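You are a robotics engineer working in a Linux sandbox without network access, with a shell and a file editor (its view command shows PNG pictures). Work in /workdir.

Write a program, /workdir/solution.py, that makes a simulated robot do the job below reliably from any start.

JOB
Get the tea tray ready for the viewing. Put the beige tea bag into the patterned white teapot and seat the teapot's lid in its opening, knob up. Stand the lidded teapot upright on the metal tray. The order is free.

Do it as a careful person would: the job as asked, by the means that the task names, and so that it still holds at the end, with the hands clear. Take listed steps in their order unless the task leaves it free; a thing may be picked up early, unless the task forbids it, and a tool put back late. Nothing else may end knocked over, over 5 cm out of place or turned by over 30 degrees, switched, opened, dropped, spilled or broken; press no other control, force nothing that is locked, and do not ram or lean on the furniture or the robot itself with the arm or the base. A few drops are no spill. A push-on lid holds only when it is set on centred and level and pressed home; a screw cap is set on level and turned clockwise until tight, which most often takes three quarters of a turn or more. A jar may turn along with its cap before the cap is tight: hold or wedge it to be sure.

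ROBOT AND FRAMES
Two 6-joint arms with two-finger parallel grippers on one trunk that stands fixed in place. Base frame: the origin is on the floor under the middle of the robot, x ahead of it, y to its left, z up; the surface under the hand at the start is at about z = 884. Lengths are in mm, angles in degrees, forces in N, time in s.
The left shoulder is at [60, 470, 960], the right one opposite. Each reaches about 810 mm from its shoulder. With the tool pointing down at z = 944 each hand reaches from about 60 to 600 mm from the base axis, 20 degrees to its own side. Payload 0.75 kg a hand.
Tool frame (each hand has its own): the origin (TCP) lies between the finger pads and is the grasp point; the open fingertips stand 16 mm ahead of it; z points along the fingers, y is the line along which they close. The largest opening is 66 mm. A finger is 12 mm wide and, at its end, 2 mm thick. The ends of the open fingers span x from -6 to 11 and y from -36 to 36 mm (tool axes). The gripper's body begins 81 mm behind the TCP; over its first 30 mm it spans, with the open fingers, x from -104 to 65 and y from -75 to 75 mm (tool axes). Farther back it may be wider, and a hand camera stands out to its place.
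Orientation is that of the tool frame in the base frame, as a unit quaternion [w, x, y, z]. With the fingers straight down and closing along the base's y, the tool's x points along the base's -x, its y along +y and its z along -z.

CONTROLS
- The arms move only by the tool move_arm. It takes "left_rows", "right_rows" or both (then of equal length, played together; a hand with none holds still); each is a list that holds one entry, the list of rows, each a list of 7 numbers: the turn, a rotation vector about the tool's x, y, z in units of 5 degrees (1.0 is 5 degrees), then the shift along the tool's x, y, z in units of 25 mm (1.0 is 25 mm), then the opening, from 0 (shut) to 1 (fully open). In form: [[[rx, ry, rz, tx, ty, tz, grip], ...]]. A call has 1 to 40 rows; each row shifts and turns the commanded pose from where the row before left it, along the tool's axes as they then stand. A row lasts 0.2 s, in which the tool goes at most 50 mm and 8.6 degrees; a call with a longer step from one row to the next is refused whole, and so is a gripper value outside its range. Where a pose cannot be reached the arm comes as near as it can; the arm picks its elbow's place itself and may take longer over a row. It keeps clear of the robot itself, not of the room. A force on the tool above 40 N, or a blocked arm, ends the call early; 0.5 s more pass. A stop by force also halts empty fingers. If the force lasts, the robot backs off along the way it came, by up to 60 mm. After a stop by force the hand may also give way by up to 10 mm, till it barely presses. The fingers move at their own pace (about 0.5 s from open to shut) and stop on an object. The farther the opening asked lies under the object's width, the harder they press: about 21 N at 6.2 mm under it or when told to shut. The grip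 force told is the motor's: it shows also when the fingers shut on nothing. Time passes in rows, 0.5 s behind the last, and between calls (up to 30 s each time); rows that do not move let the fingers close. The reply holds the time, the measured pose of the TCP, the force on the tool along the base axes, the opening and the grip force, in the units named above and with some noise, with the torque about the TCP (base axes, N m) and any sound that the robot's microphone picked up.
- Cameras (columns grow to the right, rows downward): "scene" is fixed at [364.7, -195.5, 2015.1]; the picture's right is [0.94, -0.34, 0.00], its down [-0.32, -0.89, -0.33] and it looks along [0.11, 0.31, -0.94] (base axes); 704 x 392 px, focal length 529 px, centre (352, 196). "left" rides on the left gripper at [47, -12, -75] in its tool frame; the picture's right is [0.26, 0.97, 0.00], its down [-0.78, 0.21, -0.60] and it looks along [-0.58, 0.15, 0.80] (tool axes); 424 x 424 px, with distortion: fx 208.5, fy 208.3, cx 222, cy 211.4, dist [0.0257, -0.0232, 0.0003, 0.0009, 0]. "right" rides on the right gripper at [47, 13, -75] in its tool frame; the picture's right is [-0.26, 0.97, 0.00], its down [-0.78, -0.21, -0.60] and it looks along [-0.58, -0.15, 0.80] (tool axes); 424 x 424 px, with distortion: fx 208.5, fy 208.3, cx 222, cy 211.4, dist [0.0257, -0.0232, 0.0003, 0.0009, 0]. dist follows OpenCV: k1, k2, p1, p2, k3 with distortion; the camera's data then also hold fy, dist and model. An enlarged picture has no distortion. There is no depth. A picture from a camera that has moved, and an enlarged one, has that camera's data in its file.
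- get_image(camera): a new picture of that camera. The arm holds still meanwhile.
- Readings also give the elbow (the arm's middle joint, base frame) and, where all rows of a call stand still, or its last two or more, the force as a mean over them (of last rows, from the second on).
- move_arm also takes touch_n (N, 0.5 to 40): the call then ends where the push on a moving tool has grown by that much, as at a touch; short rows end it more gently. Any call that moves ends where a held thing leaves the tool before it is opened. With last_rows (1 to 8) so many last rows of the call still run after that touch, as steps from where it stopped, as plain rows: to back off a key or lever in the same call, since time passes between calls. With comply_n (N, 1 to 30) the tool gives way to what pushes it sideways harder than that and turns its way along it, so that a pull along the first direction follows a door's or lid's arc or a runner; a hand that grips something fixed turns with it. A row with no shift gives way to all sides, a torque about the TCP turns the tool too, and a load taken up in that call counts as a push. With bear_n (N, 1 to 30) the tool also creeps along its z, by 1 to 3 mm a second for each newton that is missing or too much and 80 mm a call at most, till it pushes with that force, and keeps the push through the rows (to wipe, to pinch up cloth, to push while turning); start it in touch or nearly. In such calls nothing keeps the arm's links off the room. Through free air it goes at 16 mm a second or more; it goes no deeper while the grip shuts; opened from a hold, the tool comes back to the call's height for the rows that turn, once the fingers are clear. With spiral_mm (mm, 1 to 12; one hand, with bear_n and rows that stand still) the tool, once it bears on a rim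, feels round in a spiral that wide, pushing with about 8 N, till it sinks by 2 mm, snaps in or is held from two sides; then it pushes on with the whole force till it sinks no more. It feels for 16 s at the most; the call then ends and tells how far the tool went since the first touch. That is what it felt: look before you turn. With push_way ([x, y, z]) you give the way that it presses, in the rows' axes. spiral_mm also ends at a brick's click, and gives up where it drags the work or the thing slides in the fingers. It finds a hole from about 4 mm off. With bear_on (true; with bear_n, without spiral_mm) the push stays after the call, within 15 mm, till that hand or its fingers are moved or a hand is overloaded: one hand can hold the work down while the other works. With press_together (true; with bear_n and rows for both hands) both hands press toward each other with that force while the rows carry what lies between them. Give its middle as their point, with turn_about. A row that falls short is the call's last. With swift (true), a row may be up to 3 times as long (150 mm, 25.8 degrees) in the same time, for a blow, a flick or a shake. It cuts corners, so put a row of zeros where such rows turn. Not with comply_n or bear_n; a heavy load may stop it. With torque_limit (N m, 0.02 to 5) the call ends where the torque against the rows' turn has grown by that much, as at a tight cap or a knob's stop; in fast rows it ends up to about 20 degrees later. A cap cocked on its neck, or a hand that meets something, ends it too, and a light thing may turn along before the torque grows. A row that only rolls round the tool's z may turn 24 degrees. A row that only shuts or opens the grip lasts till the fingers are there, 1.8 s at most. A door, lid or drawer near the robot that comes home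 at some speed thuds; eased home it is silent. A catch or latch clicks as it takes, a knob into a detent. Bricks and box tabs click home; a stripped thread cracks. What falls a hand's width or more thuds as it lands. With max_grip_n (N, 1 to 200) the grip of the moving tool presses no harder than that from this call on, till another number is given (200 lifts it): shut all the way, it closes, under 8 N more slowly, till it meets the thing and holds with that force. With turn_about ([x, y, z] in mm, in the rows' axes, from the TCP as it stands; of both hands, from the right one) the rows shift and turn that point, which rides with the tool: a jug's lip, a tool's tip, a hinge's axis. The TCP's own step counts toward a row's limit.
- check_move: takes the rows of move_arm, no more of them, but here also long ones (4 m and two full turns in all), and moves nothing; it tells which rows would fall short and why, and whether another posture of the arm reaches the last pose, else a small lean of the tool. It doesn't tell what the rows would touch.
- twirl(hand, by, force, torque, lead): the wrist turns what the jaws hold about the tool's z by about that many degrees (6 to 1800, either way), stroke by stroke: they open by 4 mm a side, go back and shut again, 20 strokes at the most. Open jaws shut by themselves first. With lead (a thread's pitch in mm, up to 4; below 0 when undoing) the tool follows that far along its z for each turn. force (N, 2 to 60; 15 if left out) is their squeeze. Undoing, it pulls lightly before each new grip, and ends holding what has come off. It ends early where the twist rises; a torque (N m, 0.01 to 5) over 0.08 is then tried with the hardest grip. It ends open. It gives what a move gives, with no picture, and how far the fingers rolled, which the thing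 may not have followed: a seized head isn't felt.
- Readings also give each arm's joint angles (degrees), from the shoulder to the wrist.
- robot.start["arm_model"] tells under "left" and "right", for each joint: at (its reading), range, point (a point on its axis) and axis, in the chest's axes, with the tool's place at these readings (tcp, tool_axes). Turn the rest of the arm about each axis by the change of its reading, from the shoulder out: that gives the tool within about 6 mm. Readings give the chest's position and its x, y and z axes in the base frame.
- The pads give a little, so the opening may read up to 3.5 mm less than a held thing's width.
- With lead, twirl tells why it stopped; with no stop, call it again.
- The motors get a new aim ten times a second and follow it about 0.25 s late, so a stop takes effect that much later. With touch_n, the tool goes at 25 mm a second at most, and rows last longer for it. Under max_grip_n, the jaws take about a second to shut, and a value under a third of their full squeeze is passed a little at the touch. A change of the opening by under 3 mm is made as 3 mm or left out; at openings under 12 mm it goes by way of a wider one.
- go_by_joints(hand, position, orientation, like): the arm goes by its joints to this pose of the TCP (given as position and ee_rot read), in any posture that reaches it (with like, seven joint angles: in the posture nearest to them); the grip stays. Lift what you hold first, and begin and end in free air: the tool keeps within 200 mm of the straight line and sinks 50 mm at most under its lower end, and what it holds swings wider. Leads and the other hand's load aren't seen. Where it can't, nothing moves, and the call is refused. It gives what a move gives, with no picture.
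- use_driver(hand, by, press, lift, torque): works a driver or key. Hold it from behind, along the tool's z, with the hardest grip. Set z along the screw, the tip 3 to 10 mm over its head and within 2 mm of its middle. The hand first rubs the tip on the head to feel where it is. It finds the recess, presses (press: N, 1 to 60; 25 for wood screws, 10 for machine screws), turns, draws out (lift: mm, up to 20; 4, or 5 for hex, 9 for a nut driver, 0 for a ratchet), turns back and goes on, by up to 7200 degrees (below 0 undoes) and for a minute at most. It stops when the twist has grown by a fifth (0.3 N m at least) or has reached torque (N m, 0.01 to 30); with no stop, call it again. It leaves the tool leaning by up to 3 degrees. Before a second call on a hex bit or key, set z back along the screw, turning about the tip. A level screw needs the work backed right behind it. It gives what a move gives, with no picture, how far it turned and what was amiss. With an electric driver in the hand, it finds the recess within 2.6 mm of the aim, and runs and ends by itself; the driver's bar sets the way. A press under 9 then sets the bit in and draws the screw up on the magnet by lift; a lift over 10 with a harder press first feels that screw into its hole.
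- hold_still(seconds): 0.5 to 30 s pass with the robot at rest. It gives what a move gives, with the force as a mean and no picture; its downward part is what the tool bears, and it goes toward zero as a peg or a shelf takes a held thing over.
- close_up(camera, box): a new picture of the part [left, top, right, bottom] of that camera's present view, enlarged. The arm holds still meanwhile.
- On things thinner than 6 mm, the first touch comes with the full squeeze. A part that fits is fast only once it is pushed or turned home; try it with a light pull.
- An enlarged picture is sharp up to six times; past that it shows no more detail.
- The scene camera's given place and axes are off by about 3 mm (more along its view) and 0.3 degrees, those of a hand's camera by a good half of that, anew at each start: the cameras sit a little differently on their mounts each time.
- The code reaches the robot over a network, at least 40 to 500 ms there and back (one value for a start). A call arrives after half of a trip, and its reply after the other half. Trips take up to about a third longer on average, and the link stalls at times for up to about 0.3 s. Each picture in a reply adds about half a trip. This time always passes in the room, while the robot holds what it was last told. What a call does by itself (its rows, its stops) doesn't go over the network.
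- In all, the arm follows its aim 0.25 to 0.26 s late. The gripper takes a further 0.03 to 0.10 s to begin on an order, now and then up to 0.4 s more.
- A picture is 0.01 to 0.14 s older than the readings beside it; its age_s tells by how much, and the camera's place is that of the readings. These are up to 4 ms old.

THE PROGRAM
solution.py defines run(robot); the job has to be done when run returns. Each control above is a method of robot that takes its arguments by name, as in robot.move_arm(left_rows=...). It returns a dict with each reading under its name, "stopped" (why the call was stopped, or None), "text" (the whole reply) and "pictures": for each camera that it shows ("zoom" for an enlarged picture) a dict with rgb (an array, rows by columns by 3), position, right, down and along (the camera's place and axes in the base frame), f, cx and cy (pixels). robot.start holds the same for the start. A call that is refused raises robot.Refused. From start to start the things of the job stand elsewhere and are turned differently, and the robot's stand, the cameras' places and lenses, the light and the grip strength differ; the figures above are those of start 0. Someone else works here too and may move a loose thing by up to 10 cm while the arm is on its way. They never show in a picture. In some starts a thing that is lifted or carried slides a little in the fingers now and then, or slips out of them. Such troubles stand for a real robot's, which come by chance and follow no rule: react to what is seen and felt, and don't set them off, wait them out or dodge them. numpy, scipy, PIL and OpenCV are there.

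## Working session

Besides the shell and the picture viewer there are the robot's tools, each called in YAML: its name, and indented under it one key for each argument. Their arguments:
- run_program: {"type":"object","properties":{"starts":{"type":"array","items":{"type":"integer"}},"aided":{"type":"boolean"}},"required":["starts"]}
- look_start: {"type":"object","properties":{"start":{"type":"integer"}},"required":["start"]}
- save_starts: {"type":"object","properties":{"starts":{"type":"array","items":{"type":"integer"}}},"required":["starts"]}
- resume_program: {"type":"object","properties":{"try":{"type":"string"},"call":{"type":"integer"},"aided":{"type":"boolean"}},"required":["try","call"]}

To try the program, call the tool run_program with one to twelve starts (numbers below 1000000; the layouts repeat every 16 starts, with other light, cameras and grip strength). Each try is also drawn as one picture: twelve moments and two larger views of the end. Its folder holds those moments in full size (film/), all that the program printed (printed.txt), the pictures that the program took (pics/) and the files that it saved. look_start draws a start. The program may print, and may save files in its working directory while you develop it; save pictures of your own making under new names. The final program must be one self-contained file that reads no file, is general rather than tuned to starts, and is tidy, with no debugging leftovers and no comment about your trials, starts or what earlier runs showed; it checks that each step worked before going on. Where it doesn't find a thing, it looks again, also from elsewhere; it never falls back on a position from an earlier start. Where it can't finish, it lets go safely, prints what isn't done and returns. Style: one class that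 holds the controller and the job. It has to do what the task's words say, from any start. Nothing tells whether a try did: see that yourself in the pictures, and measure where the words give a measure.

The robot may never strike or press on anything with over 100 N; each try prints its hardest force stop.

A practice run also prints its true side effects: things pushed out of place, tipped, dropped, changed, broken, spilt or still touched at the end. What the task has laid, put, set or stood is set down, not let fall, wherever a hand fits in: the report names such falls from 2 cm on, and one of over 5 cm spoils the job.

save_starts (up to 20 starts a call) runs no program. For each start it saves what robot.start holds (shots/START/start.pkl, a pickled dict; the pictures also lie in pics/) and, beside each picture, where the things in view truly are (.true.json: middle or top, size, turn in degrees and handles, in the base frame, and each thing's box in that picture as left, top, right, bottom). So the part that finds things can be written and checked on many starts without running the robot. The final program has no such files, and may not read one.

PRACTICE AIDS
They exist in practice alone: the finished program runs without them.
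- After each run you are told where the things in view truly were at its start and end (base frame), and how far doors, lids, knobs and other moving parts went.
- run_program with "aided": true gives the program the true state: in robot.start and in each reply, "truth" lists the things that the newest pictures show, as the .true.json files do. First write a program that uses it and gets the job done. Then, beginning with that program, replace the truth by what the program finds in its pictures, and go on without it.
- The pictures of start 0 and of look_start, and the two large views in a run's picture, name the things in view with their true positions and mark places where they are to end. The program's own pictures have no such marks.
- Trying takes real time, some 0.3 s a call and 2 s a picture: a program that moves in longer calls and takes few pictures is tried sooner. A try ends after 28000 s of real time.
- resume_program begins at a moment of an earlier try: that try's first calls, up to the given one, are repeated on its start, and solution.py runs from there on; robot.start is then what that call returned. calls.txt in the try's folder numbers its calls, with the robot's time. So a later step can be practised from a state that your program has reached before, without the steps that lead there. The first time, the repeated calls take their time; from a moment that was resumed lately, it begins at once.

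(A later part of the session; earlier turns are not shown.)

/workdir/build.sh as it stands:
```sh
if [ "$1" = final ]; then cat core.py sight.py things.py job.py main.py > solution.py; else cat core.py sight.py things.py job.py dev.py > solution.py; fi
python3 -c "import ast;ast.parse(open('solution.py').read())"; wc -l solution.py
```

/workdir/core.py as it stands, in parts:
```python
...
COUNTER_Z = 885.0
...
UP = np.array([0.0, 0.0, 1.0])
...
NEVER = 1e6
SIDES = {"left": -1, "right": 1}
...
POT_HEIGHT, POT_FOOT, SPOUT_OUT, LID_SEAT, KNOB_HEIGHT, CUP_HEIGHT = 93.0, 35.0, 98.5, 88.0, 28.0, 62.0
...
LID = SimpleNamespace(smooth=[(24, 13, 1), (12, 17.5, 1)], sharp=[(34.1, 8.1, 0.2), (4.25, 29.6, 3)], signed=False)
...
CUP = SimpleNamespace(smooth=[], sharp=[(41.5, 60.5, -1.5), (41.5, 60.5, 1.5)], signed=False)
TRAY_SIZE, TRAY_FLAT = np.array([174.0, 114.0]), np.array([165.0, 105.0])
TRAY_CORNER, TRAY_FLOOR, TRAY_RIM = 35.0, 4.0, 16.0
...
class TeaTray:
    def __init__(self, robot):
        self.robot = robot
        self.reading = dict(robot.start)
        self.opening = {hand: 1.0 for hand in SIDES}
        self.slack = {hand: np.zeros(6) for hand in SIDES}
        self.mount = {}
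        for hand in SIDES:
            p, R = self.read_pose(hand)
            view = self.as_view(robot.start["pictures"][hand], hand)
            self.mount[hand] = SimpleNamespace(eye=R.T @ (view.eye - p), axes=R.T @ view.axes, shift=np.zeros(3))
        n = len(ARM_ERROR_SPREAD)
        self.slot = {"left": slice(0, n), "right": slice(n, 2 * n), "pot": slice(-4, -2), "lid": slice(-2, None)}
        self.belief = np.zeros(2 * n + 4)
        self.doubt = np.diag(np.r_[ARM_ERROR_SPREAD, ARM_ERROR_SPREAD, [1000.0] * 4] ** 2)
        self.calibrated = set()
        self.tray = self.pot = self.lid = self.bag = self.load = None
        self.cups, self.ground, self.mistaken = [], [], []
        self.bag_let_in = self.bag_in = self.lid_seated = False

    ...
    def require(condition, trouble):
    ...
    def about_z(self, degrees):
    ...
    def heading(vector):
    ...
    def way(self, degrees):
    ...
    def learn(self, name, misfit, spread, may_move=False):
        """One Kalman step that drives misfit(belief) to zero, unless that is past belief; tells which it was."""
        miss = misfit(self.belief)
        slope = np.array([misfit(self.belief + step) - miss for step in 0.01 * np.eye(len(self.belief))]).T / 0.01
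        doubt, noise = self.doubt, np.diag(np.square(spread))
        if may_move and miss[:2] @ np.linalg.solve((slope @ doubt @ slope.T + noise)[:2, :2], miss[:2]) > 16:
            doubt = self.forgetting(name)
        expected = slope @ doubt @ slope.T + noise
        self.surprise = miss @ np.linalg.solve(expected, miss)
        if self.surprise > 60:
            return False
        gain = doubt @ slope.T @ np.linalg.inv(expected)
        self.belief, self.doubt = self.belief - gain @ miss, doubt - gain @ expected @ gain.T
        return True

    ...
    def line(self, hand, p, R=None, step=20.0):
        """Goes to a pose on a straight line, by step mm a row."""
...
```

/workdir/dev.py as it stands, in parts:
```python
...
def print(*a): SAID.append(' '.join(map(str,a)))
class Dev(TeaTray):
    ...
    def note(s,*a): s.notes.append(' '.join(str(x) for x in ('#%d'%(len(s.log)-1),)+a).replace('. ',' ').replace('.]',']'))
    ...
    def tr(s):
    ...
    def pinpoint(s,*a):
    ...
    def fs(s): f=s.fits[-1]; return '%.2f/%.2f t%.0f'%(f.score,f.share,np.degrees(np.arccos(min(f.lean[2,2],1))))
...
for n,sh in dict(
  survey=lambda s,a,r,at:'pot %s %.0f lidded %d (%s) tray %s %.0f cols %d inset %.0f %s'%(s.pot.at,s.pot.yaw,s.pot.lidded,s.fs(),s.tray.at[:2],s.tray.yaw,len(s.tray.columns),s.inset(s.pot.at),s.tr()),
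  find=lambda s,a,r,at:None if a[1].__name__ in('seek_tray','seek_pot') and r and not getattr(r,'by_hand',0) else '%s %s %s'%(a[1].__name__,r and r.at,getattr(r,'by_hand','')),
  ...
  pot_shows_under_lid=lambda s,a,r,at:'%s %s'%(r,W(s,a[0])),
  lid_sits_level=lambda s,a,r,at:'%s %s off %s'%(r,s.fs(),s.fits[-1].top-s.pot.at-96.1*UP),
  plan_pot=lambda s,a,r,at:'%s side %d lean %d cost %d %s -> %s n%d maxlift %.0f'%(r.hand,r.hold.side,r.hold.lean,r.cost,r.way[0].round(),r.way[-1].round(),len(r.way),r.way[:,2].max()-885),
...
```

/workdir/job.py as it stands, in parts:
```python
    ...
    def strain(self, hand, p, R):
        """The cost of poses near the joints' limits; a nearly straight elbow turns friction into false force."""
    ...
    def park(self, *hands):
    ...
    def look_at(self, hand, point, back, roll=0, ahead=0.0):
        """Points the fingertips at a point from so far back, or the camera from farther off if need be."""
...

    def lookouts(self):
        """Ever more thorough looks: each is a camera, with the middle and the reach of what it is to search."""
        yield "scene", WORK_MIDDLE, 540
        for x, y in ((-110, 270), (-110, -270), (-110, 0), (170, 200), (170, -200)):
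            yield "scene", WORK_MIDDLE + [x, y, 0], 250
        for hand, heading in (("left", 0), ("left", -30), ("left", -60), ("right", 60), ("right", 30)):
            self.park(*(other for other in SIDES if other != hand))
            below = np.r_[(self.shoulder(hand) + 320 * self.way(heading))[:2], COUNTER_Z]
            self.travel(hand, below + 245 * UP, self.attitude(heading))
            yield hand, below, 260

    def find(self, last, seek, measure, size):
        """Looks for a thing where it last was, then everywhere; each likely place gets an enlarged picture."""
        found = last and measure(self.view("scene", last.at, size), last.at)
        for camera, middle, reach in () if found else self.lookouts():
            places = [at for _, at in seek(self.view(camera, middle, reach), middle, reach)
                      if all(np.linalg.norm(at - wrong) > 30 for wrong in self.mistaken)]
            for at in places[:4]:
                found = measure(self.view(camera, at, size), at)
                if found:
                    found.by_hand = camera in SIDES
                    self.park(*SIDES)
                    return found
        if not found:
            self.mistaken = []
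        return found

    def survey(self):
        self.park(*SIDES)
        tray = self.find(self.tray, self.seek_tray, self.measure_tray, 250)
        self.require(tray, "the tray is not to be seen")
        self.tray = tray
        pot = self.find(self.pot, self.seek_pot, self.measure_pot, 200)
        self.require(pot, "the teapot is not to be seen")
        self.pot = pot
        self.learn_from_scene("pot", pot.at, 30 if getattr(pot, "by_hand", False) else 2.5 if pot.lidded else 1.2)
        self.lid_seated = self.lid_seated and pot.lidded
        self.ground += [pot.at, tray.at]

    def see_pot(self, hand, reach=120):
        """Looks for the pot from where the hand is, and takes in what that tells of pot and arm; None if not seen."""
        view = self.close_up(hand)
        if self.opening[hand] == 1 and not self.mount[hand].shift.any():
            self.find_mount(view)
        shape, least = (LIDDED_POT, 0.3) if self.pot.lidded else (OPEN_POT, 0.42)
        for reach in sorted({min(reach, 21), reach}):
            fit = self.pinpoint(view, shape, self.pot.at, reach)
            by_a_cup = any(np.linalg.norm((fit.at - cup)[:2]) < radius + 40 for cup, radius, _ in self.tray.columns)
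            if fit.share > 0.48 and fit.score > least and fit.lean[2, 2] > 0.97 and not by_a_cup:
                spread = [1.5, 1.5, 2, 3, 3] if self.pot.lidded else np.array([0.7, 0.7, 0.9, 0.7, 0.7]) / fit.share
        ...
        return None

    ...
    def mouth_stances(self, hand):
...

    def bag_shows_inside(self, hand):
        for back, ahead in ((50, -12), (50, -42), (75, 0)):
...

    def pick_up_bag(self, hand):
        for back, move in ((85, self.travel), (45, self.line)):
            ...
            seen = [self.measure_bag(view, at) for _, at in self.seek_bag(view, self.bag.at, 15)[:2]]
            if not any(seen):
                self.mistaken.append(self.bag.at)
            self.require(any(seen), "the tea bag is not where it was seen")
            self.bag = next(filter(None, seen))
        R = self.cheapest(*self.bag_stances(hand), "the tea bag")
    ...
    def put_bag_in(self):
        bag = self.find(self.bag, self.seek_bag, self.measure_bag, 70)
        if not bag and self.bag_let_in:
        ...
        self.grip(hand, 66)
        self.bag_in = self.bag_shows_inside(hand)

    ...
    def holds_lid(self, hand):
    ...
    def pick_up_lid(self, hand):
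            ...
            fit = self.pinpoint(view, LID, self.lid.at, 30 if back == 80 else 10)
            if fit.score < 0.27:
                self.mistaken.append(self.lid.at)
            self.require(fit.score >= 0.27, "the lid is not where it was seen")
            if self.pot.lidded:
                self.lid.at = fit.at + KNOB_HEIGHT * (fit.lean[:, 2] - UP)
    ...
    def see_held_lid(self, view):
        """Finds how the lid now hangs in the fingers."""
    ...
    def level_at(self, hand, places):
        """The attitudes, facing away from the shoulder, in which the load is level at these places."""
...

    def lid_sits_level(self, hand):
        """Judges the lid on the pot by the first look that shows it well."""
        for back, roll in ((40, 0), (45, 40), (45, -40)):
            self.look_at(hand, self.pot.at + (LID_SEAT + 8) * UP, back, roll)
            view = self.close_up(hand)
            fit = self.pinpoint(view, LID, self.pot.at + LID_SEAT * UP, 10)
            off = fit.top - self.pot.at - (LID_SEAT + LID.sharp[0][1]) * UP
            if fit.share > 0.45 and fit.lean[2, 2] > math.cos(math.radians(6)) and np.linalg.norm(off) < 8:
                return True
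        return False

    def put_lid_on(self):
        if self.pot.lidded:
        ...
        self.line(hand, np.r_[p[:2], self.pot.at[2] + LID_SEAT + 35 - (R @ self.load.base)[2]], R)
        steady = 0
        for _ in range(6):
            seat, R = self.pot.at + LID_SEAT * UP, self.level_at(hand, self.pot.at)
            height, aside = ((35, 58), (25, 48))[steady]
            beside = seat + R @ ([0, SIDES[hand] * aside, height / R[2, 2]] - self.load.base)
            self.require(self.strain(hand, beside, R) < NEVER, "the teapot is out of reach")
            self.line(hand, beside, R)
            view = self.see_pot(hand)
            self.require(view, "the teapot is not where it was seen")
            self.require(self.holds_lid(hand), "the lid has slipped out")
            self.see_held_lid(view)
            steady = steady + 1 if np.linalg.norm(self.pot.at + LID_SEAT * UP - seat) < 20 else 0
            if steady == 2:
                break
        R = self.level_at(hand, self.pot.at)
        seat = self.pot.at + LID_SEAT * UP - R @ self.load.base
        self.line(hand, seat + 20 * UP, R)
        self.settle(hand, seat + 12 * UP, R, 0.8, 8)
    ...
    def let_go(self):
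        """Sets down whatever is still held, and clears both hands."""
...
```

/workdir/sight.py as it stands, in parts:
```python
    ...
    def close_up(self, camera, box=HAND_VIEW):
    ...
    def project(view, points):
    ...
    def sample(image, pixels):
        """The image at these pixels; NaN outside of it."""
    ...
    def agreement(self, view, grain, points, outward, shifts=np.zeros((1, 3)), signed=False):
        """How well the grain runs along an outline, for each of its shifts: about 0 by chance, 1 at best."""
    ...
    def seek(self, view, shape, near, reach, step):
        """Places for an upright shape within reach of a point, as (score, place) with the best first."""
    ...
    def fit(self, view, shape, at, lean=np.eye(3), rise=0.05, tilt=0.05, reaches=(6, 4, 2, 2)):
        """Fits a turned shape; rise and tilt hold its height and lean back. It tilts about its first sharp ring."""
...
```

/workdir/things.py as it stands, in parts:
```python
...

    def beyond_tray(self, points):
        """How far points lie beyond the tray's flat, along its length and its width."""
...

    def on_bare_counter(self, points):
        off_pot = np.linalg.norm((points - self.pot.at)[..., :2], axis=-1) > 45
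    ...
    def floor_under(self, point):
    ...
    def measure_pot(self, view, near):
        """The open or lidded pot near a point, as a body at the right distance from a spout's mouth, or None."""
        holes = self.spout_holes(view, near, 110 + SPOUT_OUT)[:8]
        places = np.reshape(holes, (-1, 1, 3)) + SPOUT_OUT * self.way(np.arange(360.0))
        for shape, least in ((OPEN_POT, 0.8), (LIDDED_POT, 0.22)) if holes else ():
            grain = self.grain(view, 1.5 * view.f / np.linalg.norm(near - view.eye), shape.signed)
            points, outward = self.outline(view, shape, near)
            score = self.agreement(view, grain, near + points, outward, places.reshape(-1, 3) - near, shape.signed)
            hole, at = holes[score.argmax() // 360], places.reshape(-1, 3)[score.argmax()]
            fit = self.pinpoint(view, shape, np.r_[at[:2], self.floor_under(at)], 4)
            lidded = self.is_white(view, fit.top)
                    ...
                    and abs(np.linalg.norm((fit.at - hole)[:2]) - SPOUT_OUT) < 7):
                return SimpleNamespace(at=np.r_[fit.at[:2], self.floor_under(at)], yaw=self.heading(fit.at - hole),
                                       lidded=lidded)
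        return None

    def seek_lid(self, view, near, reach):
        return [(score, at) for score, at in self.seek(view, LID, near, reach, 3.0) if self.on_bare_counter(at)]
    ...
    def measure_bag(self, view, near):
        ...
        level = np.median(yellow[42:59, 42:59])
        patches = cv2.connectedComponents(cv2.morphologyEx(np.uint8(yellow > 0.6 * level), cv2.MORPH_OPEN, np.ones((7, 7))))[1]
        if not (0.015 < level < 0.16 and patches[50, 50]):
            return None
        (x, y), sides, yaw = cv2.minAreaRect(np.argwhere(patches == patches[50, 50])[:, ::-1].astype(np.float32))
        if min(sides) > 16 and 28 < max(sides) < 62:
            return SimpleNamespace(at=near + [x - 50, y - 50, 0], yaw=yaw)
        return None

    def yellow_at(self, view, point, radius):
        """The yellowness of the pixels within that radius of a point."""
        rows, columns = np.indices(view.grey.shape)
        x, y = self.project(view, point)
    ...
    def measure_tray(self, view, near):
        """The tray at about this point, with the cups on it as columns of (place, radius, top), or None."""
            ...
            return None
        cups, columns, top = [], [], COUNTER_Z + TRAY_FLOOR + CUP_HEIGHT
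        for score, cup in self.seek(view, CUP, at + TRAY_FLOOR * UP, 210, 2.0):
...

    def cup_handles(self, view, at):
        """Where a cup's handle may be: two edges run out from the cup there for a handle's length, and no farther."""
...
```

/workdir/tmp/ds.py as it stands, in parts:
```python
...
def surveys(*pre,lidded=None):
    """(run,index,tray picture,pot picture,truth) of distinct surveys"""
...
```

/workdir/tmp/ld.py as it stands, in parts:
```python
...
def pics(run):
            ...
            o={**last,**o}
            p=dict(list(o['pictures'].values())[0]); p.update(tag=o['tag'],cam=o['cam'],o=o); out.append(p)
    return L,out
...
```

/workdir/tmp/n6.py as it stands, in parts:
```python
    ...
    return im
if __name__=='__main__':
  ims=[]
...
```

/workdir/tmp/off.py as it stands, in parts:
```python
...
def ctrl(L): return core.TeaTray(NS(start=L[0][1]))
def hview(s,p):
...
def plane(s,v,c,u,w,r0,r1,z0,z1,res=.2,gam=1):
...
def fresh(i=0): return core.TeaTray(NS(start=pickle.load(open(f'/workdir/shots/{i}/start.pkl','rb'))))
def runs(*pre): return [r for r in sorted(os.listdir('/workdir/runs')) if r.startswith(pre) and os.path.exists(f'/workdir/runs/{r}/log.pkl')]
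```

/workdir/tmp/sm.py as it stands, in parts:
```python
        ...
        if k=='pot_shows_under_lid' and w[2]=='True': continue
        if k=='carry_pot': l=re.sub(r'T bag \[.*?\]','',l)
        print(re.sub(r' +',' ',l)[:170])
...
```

```bash
cd /workdir && cat > tmp/rep.py <<'E'
def rep(f,a,b,n=1):
    f='/workdir/'+f; s=open(f).read(); assert s.count(a)>=1,(f,a); assert n!=1 or s.count(a)==1,(f,a,s.count(a)); open(f,'w').write(s.replace(a,b))
def between(f,a,b,new):
    f='/workdir/'+f; s=open(f).read(); assert s.count(a)==1,(f,a,s.count(a)); i=s.index(a); j=s.index(b,i+1) if b else len(s); open(f,'w').write(s[:i]+new+s[j:])
E
cd tmp && python3 - <<'E'
from rep import *
rep('core.py','if self.surprise > 60:','if self.surprise > 30:')
between('things.py','''        patches = cv2.connectedComponents(''','''    def yellow_at''','''        patches = cv2.connectedComponents(cv2.morphologyEx(np.uint8(yellow > 0.6 * level), cv2.MORPH_OPEN, np.ones((7, 7))))[1]
        if not (0.035 < level < 0.3 and patches[50, 50]):
            return None
        patch, grey = np.uint8(patches == patches[50, 50]), np.nan_to_num(rgb.mean(axis=-1))
        round_it = cv2.dilate(patch, np.ones((21, 21))) > cv2.dilate(patch, np.ones((9, 9)))
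        (x, y), sides, yaw = cv2.minAreaRect(cv2.findNonZero(patch))
        if min(sides) > 16 and 26 < max(sides) < 62 and np.mean(grey[round_it] > np.median(grey[patch > 0])) > 0.7:
            return SimpleNamespace(at=near + [x - 50, y - 50, 0], yaw=yaw)
        return None

''')
between('things.py','''        cups, columns, top = [], [],''','''    def cup_handles''','''        tray, top = SimpleNamespace(at=at, yaw=yaw, cups=[], columns=[]), COUNTER_Z + TRAY_FLOOR + CUP_HEIGHT
        others = [self.pot.at] if self.pot else []
        for score, cup in self.seek(view, CUP, at + TRAY_FLOOR * UP, 210, 2.0):
            apart = all(np.linalg.norm(cup - other) > 70 for other in others + tray.cups)
            if score > 0.5 and apart and self.beyond_tray(cup, tray).max() < 10:
                tray.cups.append(cup)
                tray.columns += [(cup, 44, top)] + [(handle, 11, top - 6) for handle in self.cup_handles(view, cup)]
        return tray

''')
between('things.py','''    def beyond_tray(''','''    def on_bare_counter''','''    def beyond_tray(self, points, tray=None):
        """How far points lie beyond the tray's flat, along its length and its width."""
        tray = tray or self.tray
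        return np.abs((points[..., :2] - tray.at[:2]) @ self.about_z(tray.yaw)[:2, :2]) - TRAY_FLAT

    def at_a_cup(self, points):
        return np.any([np.linalg.norm((points - cup)[..., :2], axis=-1) < 75 for cup in self.tray.cups], axis=0)

''')
rep('things.py','''            score = self.agreement(view, grain, near + points, outward, places.reshape(-1, 3) - near, shape.signed)
            hole, at = holes[score.argmax() // 360], places.reshape(-1, 3)[score.argmax()]
''','''            score = self.agreement(view, grain, near + points, outward, places - near, shape.signed)
            best = np.argmax(score - 0.4 * self.at_a_cup(places))
            hole, at = holes[best // 360], places[best]
''')
rep('things.py','''        places = np.reshape(holes, (-1, 1, 3)) + SPOUT_OUT * self.way(np.arange(360.0))
''','''        places = np.reshape(np.reshape(holes, (-1, 1, 3)) + SPOUT_OUT * self.way(np.arange(360.0)), (-1, 3))
''')
rep('job.py','''            by_a_cup = any(np.linalg.norm((fit.at - cup)[:2]) < radius + 40 for cup, radius, _ in self.tray.columns)
''','')
rep('job.py','and not by_a_cup:','and not self.at_a_cup(fit.at):')
rep('core.py','self.cups, self.ground, self.mistaken = [], [], []','self.ground, self.mistaken = [], []')
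rep('job.py','''    def lookouts(self):''','''    def lookouts(self, by_hand):''')
rep('job.py','''("right", 60), ("right", 30)):''','''("right", 60), ("right", 30)) * by_hand:''')
rep('job.py','''def find(self, last, seek, measure, size):''','''def find(self, last, seek, measure, size, by_hand=True):''')
rep('job.py','self.lookouts():','self.lookouts(by_hand):')
rep('job.py','bag = self.find(self.bag, self.seek_bag, self.measure_bag, 70)','bag = self.find(self.bag, self.seek_bag, self.measure_bag, 70, not self.bag_let_in)')
between('job.py','''    def bag_shows_inside(''','''    def pick_up_bag''','''    def bag_shows_inside(self):
        hand = min(self.calibrated, key=lambda hand: self.mouth_stances(hand)[0].min())
        self.park(*(other for other in SIDES if other != hand))
        for back, ahead in ((50, -12), (50, -42), (75, -25)):
            self.look_at(hand, self.pot.at + POT_HEIGHT * UP, back, ahead=ahead)
            view = self.see_pot(hand)
            if view:
                plain, yellowest = np.percentile(self.yellow_at(view, self.pot.at + POT_HEIGHT * UP, 25), [15, 98])
                if yellowest > plain + 0.13:
                    return True
        return False

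''')
rep('job.py','self.bag_shows_inside(hand)','self.bag_shows_inside()')
between('job.py','''        steady = 0
''','''        R = self.level_at(hand, self.pot.at)
        seat = self.pot.at''','''        steady = 0
        for height, aside in ((32, 62), (22, 58), (26, 66), (40, 64), (22, 60), (30, 62)):
            seat, R = self.pot.at + LID_SEAT * UP, self.level_at(hand, self.pot.at)
            beside = seat + R @ ([0, -SIDES[hand] * aside, height / R[2, 2]] - self.load.base)
            self.require(self.strain(hand, beside, R) < NEVER, "the teapot is out of reach")
            self.line(hand, beside, R)
            self.require(self.holds_lid(hand), "the lid has slipped out")
            view = self.see_pot(hand)
            moved = np.linalg.norm(self.pot.at + LID_SEAT * UP - seat)
            if view:
                self.see_held_lid(view)
                steady = steady + 1 if moved < 20 else 0
                if steady >= 2 and moved < 3:
                    break
        self.require(steady >= 2, "the teapot is not where it was seen")
''')
rep('job.py','''        R = self.level_at(hand, self.pot.at)
        seat = self.pot.at + LID_SEAT * UP - R @ self.load.base
''','''        R = self.level_at(hand, self.pot.at)
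        seat = self.pot.at + LID_SEAT * UP - R @ self.load.base + getattr(self, "miss", 0)
''')
E
cat > d5.py <<'E'
from ds import *
for r,i,s,vt,vp,t in surveys('014','015','016'):
    s.pot=NS(at=t.pot); s.tray=s.measure_tray(vt,np.r_[t.tray[:2],885]); 
    F=[]; pp=s.pinpoint; s.pinpoint=lambda *a:F.append(pp(*a)) or F[-1]
    p=s.measure_pot(vp,t.pot)
    bad=p is None or len(s.tray.cups)!=2 or np.linalg.norm(p.at-t.pot)>16 or abs((p.yaw-t.yaw+180)%360-180)>3 or p.lidded!=t.lidded
    if bad or t.lidded and F[-1].score<.5: print(r,i,len(s.tray.cups),p and (p.at-t.pot,round((p.yaw-t.yaw+180)%360-180),p.lidded),'%.2f/%.2f'%(F[-1].score,F[-1].share))
E
python3 d5.py
```

```text
016_start14 144 2 (array([-9.265,  4.203,  0.   ]), 1, True) 0.27/0.20
016_start14 188 2 (array([-9.852,  4.37 ,  0.   ]), 0, True) 0.45/0.37
016_start8 327 2 (array([ 3.715, -6.77 ,  0.   ]), 0, True) 0.39/0.47
016_start8 374 2 (array([ 5.329, -5.228,  0.   ]), -1, True) 0.37/0.38
016_start9 199 2 (array([7.137, 0.941, 0.   ]), -1, True) 0.42/0.38
```

```bash
cd /workdir && cat > exp1.py <<'E'
class Exp(Dev):
    def lid_sits_level(s,hand):
        s.stack.append('check')
        for back,ahead in((40,0),(35,-35)):
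            s.look_at(hand,s.pot.at+(LID_SEAT+8)*UP,back,0,ahead); s.close_up(hand)
        s.park(*SIDES); s.view('scene',s.pot.at+80*UP,70); s.stack.pop()
        s.note('CHECK miss',s.miss,s.tr()); return False
    def work(s):
        s.bag_in=True
        for k,(r,a) in enumerate([(0,0),(3,0),(5,45),(5,135),(4,225),(5,315),(7,90),(7,270),(4,180),(10,0),(0,0)]):
            s.miss=r*s.way(a)
            try: s.let_go(); s.survey(); s.put_lid_on()
            except RuntimeError as e: print('Trouble',e)
        print('End')
Dev=Exp
E
cat core.py sight.py things.py job.py dev.py exp1.py > solution.py
```

```text
(no output)
```

run_program:
  starts: [14,3,5,8]
  aided: true

```text
start 14: the program ran to its end; ended at 546 s after 361 calls; force stops 0; side effects: none; picture: runs/017_start14/film.png
truly, at the start (base frame, mm): tea bag middle [400.0, -20.0, 890.0]; teapot middle [351.0, 148.0, 932.0], turned 117.0 degrees; teapot lid middle [342.0, 452.0, 901.0], turned 125.0 degrees; tea tray top [653.0, 140.0, 889.0], turned 119.0 degrees
truly, at the end (base frame, mm): tea bag middle [400.0, -20.0, 890.0]; teapot middle [417.0, 207.0, 932.0], turned 124.0 degrees; teapot lid middle [413.0, 209.0, 988.0], turned 93.0 degrees; tea tray top [653.0, 140.0, 889.0], turned 119.0 degrees; tea tray middle [653.0, 140.0, 893.0], turned 119.0 degrees; teacup middle [708.0, 219.0, 920.0], turned 119.0 degrees; teacup middle [788.0, 63.0, 920.0], turned 119.0 degrees; top island drawer middle [486.0, 450.0, 743.0], slid to 0.0 (shut 0.0, open 424.0)
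truly, parts that move: top island drawer slides from 0 (shut) to 424 (open) mm: 0 at the start, 0 to 0 on the way, 0 at the end; middle island drawer slides from 0 (shut) to 424 (open) mm: 0 at the start, 0 to 0 on the way, 0 at the end
End 5 troubles

start 3: the program ran to its end; ended at 700 s after 547 calls; force stops 0; side effects: none; picture: runs/017_start3/film.png
truly, at the start (base frame, mm): tea bag middle [400.0, -120.0, 890.0]; teapot middle [397.0, 12.0, 932.0], turned -175.0 degrees; teapot lid middle [311.0, 235.0, 901.0], turned 136.0 degrees; tea tray top [666.0, 75.0, 889.0], turned -94.0 degrees; teacup middle [596.0, 213.0, 920.0], turned -94.0 degrees; teacup middle [578.0, 40.0, 920.0], turned -95.0 degrees
truly, at the end (base frame, mm): tea bag middle [400.0, -120.0, 890.0]; teapot middle [396.0, 11.0, 932.0], turned -179.0 degrees; teapot lid middle [392.0, 10.0, 988.0], turned 112.0 degrees; tea tray top [666.0, 75.0, 889.0], turned -94.0 degrees
truly, parts that move: top island drawer slides from 0 (shut) to 424 (open) mm: 0 at the start, 0 to 0 on the way, 0 at the end
End 0 troubles

start 5: the program ran to its end; ended at 694 s after 512 calls; force stops 0; side effects: none; picture: runs/017_start5/film.png
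truly, at the start (base frame, mm): tea bag middle [400.0, -120.0, 890.0]; teapot middle [368.0, 64.0, 932.0], turned 50.0 degrees; teapot lid middle [453.0, 276.0, 901.0], turned 111.0 degrees; tea tray top [659.0, 178.0, 889.0], turned 98.0 degrees
truly, at the end (base frame, mm): tea bag middle [400.0, -120.0, 890.0]; teapot middle [370.0, 63.0, 932.0], turned 50.0 degrees; teapot lid middle [371.0, 67.0, 988.0], turned 83.0 degrees; tea tray top [659.0, 178.0, 889.0], turned 98.0 degrees
truly, parts that move: top island drawer slides from 0 (shut) to 424 (open) mm: 0 at the start, 0 to 0 on the way, 0 at the end; middle island drawer slides from 0 (shut) to 424 (open) mm: 0 at the start, 0 to 0 on the way, 0 at the end
End 0 troubles

start 8: the program ran to its end; ended at 552 s after 464 calls; force stops 0; side effects: none; picture: runs/017_start8/film.png
truly, at the start (base frame, mm): tea bag middle [350.0, -20.0, 890.0]; teapot middle [328.0, 147.0, 932.0], turned 90.0 degrees; teapot lid middle [309.0, 354.0, 901.0], turned -166.0 degrees; tea tray top [562.0, 139.0, 889.0], turned -74.0 degrees; teacup middle [449.0, 246.0, 920.0], turned -74.0 degrees; teacup middle [492.0, 76.0, 920.0], turned -74.0 degrees; tea tray middle [562.0, 139.0, 893.0], turned -74.0 degrees
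truly, at the end (base frame, mm): tea bag middle [350.0, -20.0, 890.0]; teapot middle [327.0, 149.0, 932.0], turned 95.0 degrees; teapot lid middle [331.0, 152.0, 990.0], turned 178.0 degrees; tea tray top [562.0, 139.0, 889.0], turned -74.0 degrees; teacup middle [449.0, 246.0, 920.0], turned -74.0 degrees; teacup middle [492.0, 76.0, 920.0], turned -74.0 degrees; tea tray middle [562.0, 139.0, 893.0], turned -74.0 degrees; top island drawer middle [436.0, 450.0, 743.0], slid to 0.0 (shut 0.0, open 424.0)
truly, parts that move: top island drawer slides from 0 (shut) to 424 (open) mm: 0 at the start, 0 to 0 on the way, 0 at the end
End 1 troubles
```

```bash
cd /workdir/tmp && cat > d6.py <<'E'
from off import *
import re
for r in runs('017'):
    print(r)
    for l in open(f'/workdir/runs/{r}/notes.txt'):
        if 'CHECK' in l:
            n=[float(x) for x in re.findall(r'-?\d+\.?\d*',l)]
            i=int(n[0]); miss=n[1:3]; pot=np.array(n[7:10]); yaw=n[10]; lid=np.array(n[12:15])
            print('  ',i,np.round(miss),'off',(lid-pot-2.8*way(yaw)-56*UP).round(),'tilt',n[15],end=';')
        elif '!!' in l or 'surprise' in l: print('  ',l.strip()[:60],end=';')
    print()
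E
python3 d6.py
```

```text
017_start14
   #20 surprise pot 3168;   #24 surprise pot 4221;   #28 surprise pot 3720;   #31 surprise pot 5254;   #34 !! the teapot was moved;   86 [3. 0.] off [2. 1. 0.] tilt 0.0;   136 [4. 4.] off [2. 3. 1.] tilt 12.0;   178 [-4.  4.] off [-2.  2.  1.] tilt 9.0;   #183 !! the lid is not where it was seen;   #199 !! the lid is not where it was seen;   259 [0. 7.] off [0. 4. 1.] tilt 15.0;   310 [-0. -7.] off [-1. -2.  1.] tilt 9.0;   350 [-4.  0.] off [-2. -0.  0.] tilt 0.0;   #355 !! the lid is not where it was seen;   #361 !! the lid is not where it was seen;
017_start3
   63 [0. 0.] off [-1.  1.  0.] tilt 0.0;   109 [3. 0.] off [2. 1. 0.] tilt 0.0;   163 [4. 4.] off [-0.  3.  0.] tilt 0.0;   208 [-4.  4.] off [-1.  1.  1.] tilt 5.0;   256 [-3. -3.] off [-0.  0.  0.] tilt 0.0;   304 [ 4. -4.] off [-0.  0.  0.] tilt 0.0;   349 [0. 7.] off [-0.  3.  0.] tilt 0.0;   401 [-0. -7.] off [-0. -3.  1.] tilt 12.0;   446 [-4.  0.] off [-1.  0.  0.] tilt 0.0;   502 [10.  0.] off [ 4. -1.  1.] tilt 12.0;   547 [0. 0.] off [-1. -1.  0.] tilt 0.0;
017_start5
   63 [0. 0.] off [0. 1. 0.] tilt 0.0;   109 [3. 0.] off [ 2. -0.  0.] tilt 0.0;   154 [4. 4.] off [2. 3. 1.] tilt 15.0;   195 [-4.  4.] off [-2.  2.  1.] tilt 12.0;   243 [-3. -3.] off [ 0. -1.  0.] tilt 0.0;   289 [ 4. -4.] off [-2.  1.  0.] tilt 0.0;   329 [0. 7.] off [0. 4. 1.] tilt 14.0;   382 [-0. -7.] off [ 0. -3.  1.] tilt 12.0;   424 [-4.  0.] off [-1.  1.  0.] tilt 0.0;   466 [10.  0.] off [3. 1. 1.] tilt 13.0;   512 [0. 0.] off [-1.  2.  0.] tilt 0.0;
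017_start8
   64 [0. 0.] off [-0.  0.  0.] tilt 0.0;   104 [3. 0.] off [1. 0. 1.] tilt 5.0;   149 [4. 4.] off [2. 1. 1.] tilt 10.0;   #170 surprise pot 32;   #170 surprise pot 32;   193 [-4.  4.] off [-3.  2.  1.] tilt 13.0;   238 [-3. -3.] off [-2. -1.  0.] tilt 0.0;   279 [ 4. -4.] off [ 1. -1.  0.] tilt 0.0;   323 [0. 7.] off [0. 4. 1.] tilt 17.0;   367 [-0. -7.] off [ 0. -2.  1.] tilt 11.0;   413 [-4.  0.] off [-2.  0.  0.] tilt 0.0;   457 [10.  0.] off [4. 0. 2.] tilt 16.0;   #464 !! the lid is not where it was seen;
```

```bash
cd /workdir/tmp && cat > d7.py <<'E'
from off import *
import re
def checks():
  for r in runs('017'):
    L=pickle.load(open(f'/workdir/runs/{r}/log.pkl','rb')); s=ctrl(L)
    for l in open(f'/workdir/runs/{r}/notes.txt'):
        if 'CHECK' in l:
            n=[float(x) for x in re.findall(r'-?\d+\.?\d*',l)]; i=int(n[0])
            idx=[k for k in range(i-14,i+1) if L[k][0]=='pic' and L[k][1]['tag'].endswith('check')]
            V=[]
            for k in idx[-3:]:
                o=L[k][1]; p=dict(o['pictures']['zoom'],cam=o['cam'],o=o); V.append(hview(s,p))
            at=np.r_[s.belief[24:26],885]
            yield r,i,s,V,at,n[15]
if __name__=='__main__':
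    cols=[]
    for r,i,s,V,at,t in checks():
        if (r[9:],i) in (('14',86),('14',136),('14',178),('3',208),('3',349),('3',401),('8',104),('5',382)):
            c=[]
            for v in V:
                im=plane(s,v,at+95*UP,np.array([0,-1,0]),np.array([1,0,0]),-48,48,-48,48,.6,2).copy()
                cv2.putText(im,'t%d'%t,(2,12),0,.45,(255,0,0)); c.append(im)
            cols.append(np.vstack(c))
    cv2.imwrite('v.png',np.hstack(cols)[...,::-1])
E
python3 d7.py
```

```text
(no output)
```

View /workdir/tmp/v.png

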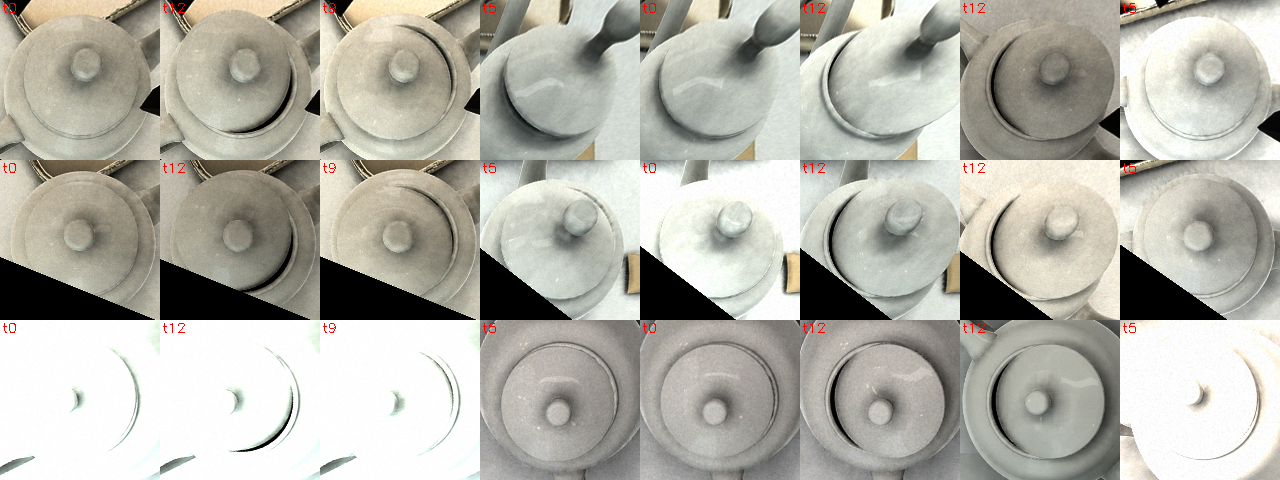

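```bash
cd /workdir/tmp && cat > d8.py <<'E'
from d7 import *
def dark(s,v,at):
    spokes=s.way(np.arange(0,360,5.))[:,None]*np.arange(24,37,.4)[:,None]
    g=s.sample(v.grey,s.project(v,at+94*UP+spokes))
    lo=np.nanmin(g,axis=1); k=np.nanargmin(np.nan_to_num(g,nan=999),axis=1)
    ref=np.minimum(np.nanmax(g[:,:8],axis=1),np.nanmax(g[:,-12:],axis=1))
    ratio=np.where(ref>0.5*np.nanmedian(g),lo/ref,1)
    return np.sort(ratio)[5]
rows=[]
for r,i,s,V,at,t in checks():
    o='%-3s %3d t%2d'%(r[9:],i,t)
    for v in V:
        f=s.pinpoint(v,LID,at+88*UP,10)
        if v.camera=='scene': f=s.fit(v,LID,f.at,rise=3.0,tilt=0.05)
        o+=' | %4.1f %.2f/%.2f d%.2f'%(np.degrees(np.arccos(min(f.lean[2,2],1))),f.score,f.share,dark(s,v,at))
    rows.append((t,o))
for t,o in sorted(rows): print(o)
E
python3 d8.py 2>/dev/null
```

```text
14   86 t 0 |  2.1 0.41/0.68 d0.84 |  2.5 0.37/0.71 d0.83 |  3.9 0.27/0.23 d0.76
14  350 t 0 |  2.1 0.50/0.75 d0.85 |  2.0 0.37/0.60 d0.85 |  2.1 0.25/0.21 d0.73
3    63 t 0 |  1.3 0.48/0.47 d0.72 |  2.0 0.38/0.48 d0.77 |  5.3 0.60/0.65 d0.70
3   109 t 0 |  0.4 0.44/0.47 d0.71 |  2.6 0.39/0.44 d0.85 |  2.2 0.62/0.68 d0.71
3   163 t 0 |  0.3 0.46/0.55 d0.63 |  0.8 0.28/0.44 d0.78 |  4.0 0.57/0.53 d0.73
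3   256 t 0 |  0.7 0.42/0.45 d0.77 |  0.5 0.40/0.58 d0.81 |  2.8 0.64/0.58 d0.69
3   304 t 0 |  1.3 0.52/0.62 d0.79 |  0.8 0.42/0.56 d0.79 |  2.7 0.66/0.62 d0.67
3   349 t 0 |  1.3 0.53/0.54 d0.63 |  4.5 0.34/0.36 d0.80 |  3.0 0.61/0.62 d0.71
3   446 t 0 |  1.3 0.50/0.55 d0.61 |  2.8 0.37/0.44 d0.87 |  0.8 0.63/0.58 d0.68
3   547 t 0 |  0.0 0.52/0.58 d0.73 |  1.4 0.37/0.36 d0.79 |  3.7 0.62/0.66 d0.71
5    63 t 0 |  2.9 0.45/0.70 d0.78 |  1.7 0.33/0.46 d0.76 |  3.6 0.74/0.59 d0.71
5   109 t 0 |  3.4 0.42/0.50 d0.81 |  0.4 0.42/0.56 d0.80 |  2.2 0.73/0.56 d0.71
5   243 t 0 |  3.7 0.39/0.47 d0.78 |  0.7 0.43/0.57 d0.78 |  1.6 0.81/0.76 d0.67
5   289 t 0 |  0.7 0.44/0.55 d0.82 |  3.0 0.35/0.50 d0.75 |  3.6 0.76/0.67 d0.71
5   424 t 0 |  3.8 0.46/0.76 d0.80 |  5.0 0.36/0.53 d0.74 |  1.9 0.73/0.56 d0.68
5   512 t 0 |  3.8 0.44/0.69 d0.78 |  2.7 0.35/0.55 d0.73 |  3.8 0.73/0.61 d0.71
8    64 t 0 |  3.4 0.52/0.66 d0.82 |  1.9 0.44/0.69 d0.82 |  1.7 0.40/0.47 d0.69
8   238 t 0 |  2.9 0.49/0.67 d0.87 |  1.4 0.41/0.60 d0.83 |  3.2 0.38/0.43 d0.63
8   279 t 0 |  3.0 0.45/0.71 d0.82 |  2.4 0.46/0.62 d0.82 |  6.0 0.35/0.27 d0.67
8   413 t 0 |  1.1 0.51/0.63 d0.86 |  1.3 0.41/0.61 d0.82 | 10.0 0.35/0.25 d0.61
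3   208 t 5 |  2.9 0.43/0.47 d0.50 |  4.5 0.39/0.43 d0.78 |  9.5 0.62/0.50 d0.70
8   104 t 5 |  4.8 0.45/0.56 d0.84 |  4.0 0.40/0.46 d0.83 |  3.3 0.34/0.34 d0.70
14  178 t 9 |  4.0 0.56/0.72 d0.38 |  5.2 0.38/0.47 d0.40 |  4.8 0.29/0.29 d0.71
14  310 t 9 | 10.7 0.51/0.60 d0.26 |  4.1 0.40/0.57 d0.20 |  8.1 0.45/0.48 d0.35
8   149 t10 |  8.6 0.51/0.50 d0.04 |  7.2 0.27/0.37 d0.01 |  1.4 0.35/0.33 d0.33
8   367 t11 |  6.0 0.36/0.39 d0.01 |  5.3 0.36/0.56 d0.00 |  3.6 0.55/0.37 d0.04
14  136 t12 | 11.8 0.45/0.56 d0.00 |  4.4 0.26/0.38 d0.00 |  6.6 0.33/0.24 d0.02
3   401 t12 |  0.9 0.39/0.49 d0.28 |  3.0 0.25/0.32 d0.01 | 11.9 0.76/0.69 d0.00
3   502 t12 |  9.6 0.43/0.43 d0.31 |  4.5 0.28/0.35 d0.01 |  6.3 0.83/0.65 d0.05
5   195 t12 |  9.3 0.50/0.63 d0.04 |  5.8 0.41/0.44 d0.06 | 10.1 0.82/0.70 d0.00
5   382 t12 |  8.6 0.31/0.38 d0.03 | 10.9 0.41/0.53 d0.03 |  7.0 0.83/0.62 d0.00
5   466 t13 |  8.1 0.31/0.36 d0.01 |  6.0 0.28/0.36 d0.01 | 12.9 0.84/0.72 d0.00
8   193 t13 |  9.5 0.45/0.57 d0.01 |  7.8 0.30/0.34 d0.00 |  5.0 0.47/0.41 d0.03
5   329 t14 | 11.1 0.33/0.50 d0.01 | 11.9 0.26/0.32 d0.02 |  0.7 0.55/0.50 d0.00
14  259 t15 | 11.3 0.39/0.50 d0.01 |  6.8 0.28/0.29 d0.00 | 11.3 0.27/0.27 d0.01
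5   154 t15 | 12.9 0.41/0.48 d0.00 |  0.9 0.25/0.30 d0.01 |  6.7 0.58/0.32 d0.01
8   457 t16 | 11.0 0.26/0.37 d0.00 |  3.6 0.31/0.39 d0.00 |  9.0 0.45/0.43 d0.02
8   323 t17 | 10.7 0.45/0.41 d0.03 |  5.0 0.25/0.19 d0.01 |  2.9 0.35/0.32 d0.04
```

```bash
cd /workdir/tmp && python3 - <<'E'
from rep import *
between('job.py','''    def lid_sits_level(''','''    def put_lid_on''','''    def lid_sits_level(self, hand):
        """Whether the lid shows on the pot, and with no gap beside it from either of two places."""
        views = []
        for back, ahead in ((40, 0), (35, -35)):
            self.look_at(hand, self.pot.at + POT_HEIGHT * UP, back, ahead=ahead)
            views.append(self.close_up(hand))
        there = max(self.pinpoint(view, LID, self.pot.at + LID_SEAT * UP, 8).score for view in views) > 0.25
        return there and not any(self.lid_gapes(view, self.pot.at) for view in views)

''')
rep('things.py','''    def seek_lid(self''','''    def lid_gapes(self, view, at):
        """Whether a dark crescent of the mouth shows beside the lid of a pot that stands here."""
        spokes = self.way(np.arange(0, 360, 5.0))[:, None] * np.arange(24, 37, 0.4)[:, None]
        grey = np.nan_to_num(self.sample(view.grey, self.project(view, at + POT_HEIGHT * UP + spokes)))
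        banks = np.minimum(grey[:, :8].max(axis=1), grey[:, -12:].max(axis=1))
        return np.sum((banks > 0.5 * np.median(grey)) & (grey.min(axis=1) < 0.5 * banks)) > 5

    def seek_lid(self''')
rep('things.py','''                return SimpleNamespace(at=np.r_[fit.at[:2], self.floor_under(at)], yaw=self.heading(fit.at - hole),
                                       lidded=lidded)''','''                at = np.r_[fit.at[:2], self.floor_under(at)]
                return SimpleNamespace(at=at, yaw=self.heading(at - hole), lidded=lidded,
                                       shut=lidded and not self.lid_gapes(view, at))''')
rep('job.py','self.lid_seated = self.lid_seated and pot.lidded','self.lid_seated = self.lid_seated and pot.shut')
rep('job.py','''            if fit.score < 0.27:
                self.mistaken.append(self.lid.at)
            self.require(fit.score >= 0.27, "the lid is not where it was seen")
''','''            self.require_there(fit.score > (0.15 if self.pot.lidded else 0.27), self.lid, "the lid")
''')
rep('job.py','''            if not any(seen):
                self.mistaken.append(self.bag.at)
            self.require(any(seen), "the tea bag is not where it was seen")
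''','''            self.require_there(any(seen), self.bag, "the tea bag")
''')
rep('job.py','''    def survey(self):''','''    def require_there(self, there, thing, name):
        """Notes a place where a hand's close look does not bear out the find, to pass it over next time."""
        if not there:
            self.mistaken.append(thing.at)
        self.require(there, f"{name} is not where it was seen")

    def survey(self):''')
rep('job.py',' + getattr(self, "miss", 0)','')
rep('dev.py',"'%s %s off %s'%(r,s.fs(),s.fits[-1].top-s.pot.at-96.1*UP)","'%s %s'%(r,s.fs())")
rep('dev.py',"s.pot.lidded,s.fs(),s.tray.at","s.pot.lidded+s.pot.shut,s.fs(),s.tray.at")
rep('tmp/sm.py',"        if k=='carry_pot'","""        if k=='lid_sits_level' and w[2]=='True': continue
        if k=='touch' and w[2]=='True' and abs(float(w[8]))<5: continue
        if k=='pick_up_bag': continue
        if k=='pick_up_lid' and float(w[9].split('/')[1])>.55: continue
        if k=='take_hold_of_pot' and 5<float(w[2][1:])<7.5: continue
        if k=='plan_pot': l=re.sub(r'lean|cost|maxlift|side','',l)
        if k=='carry_pot' and max(int(x) for x in re.findall(r' t(\\d+)',l)or[0])<4: continue
        if k=='carry_pot'""")
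E
cd .. && sh build.sh
```

```text
1338 solution.py
```

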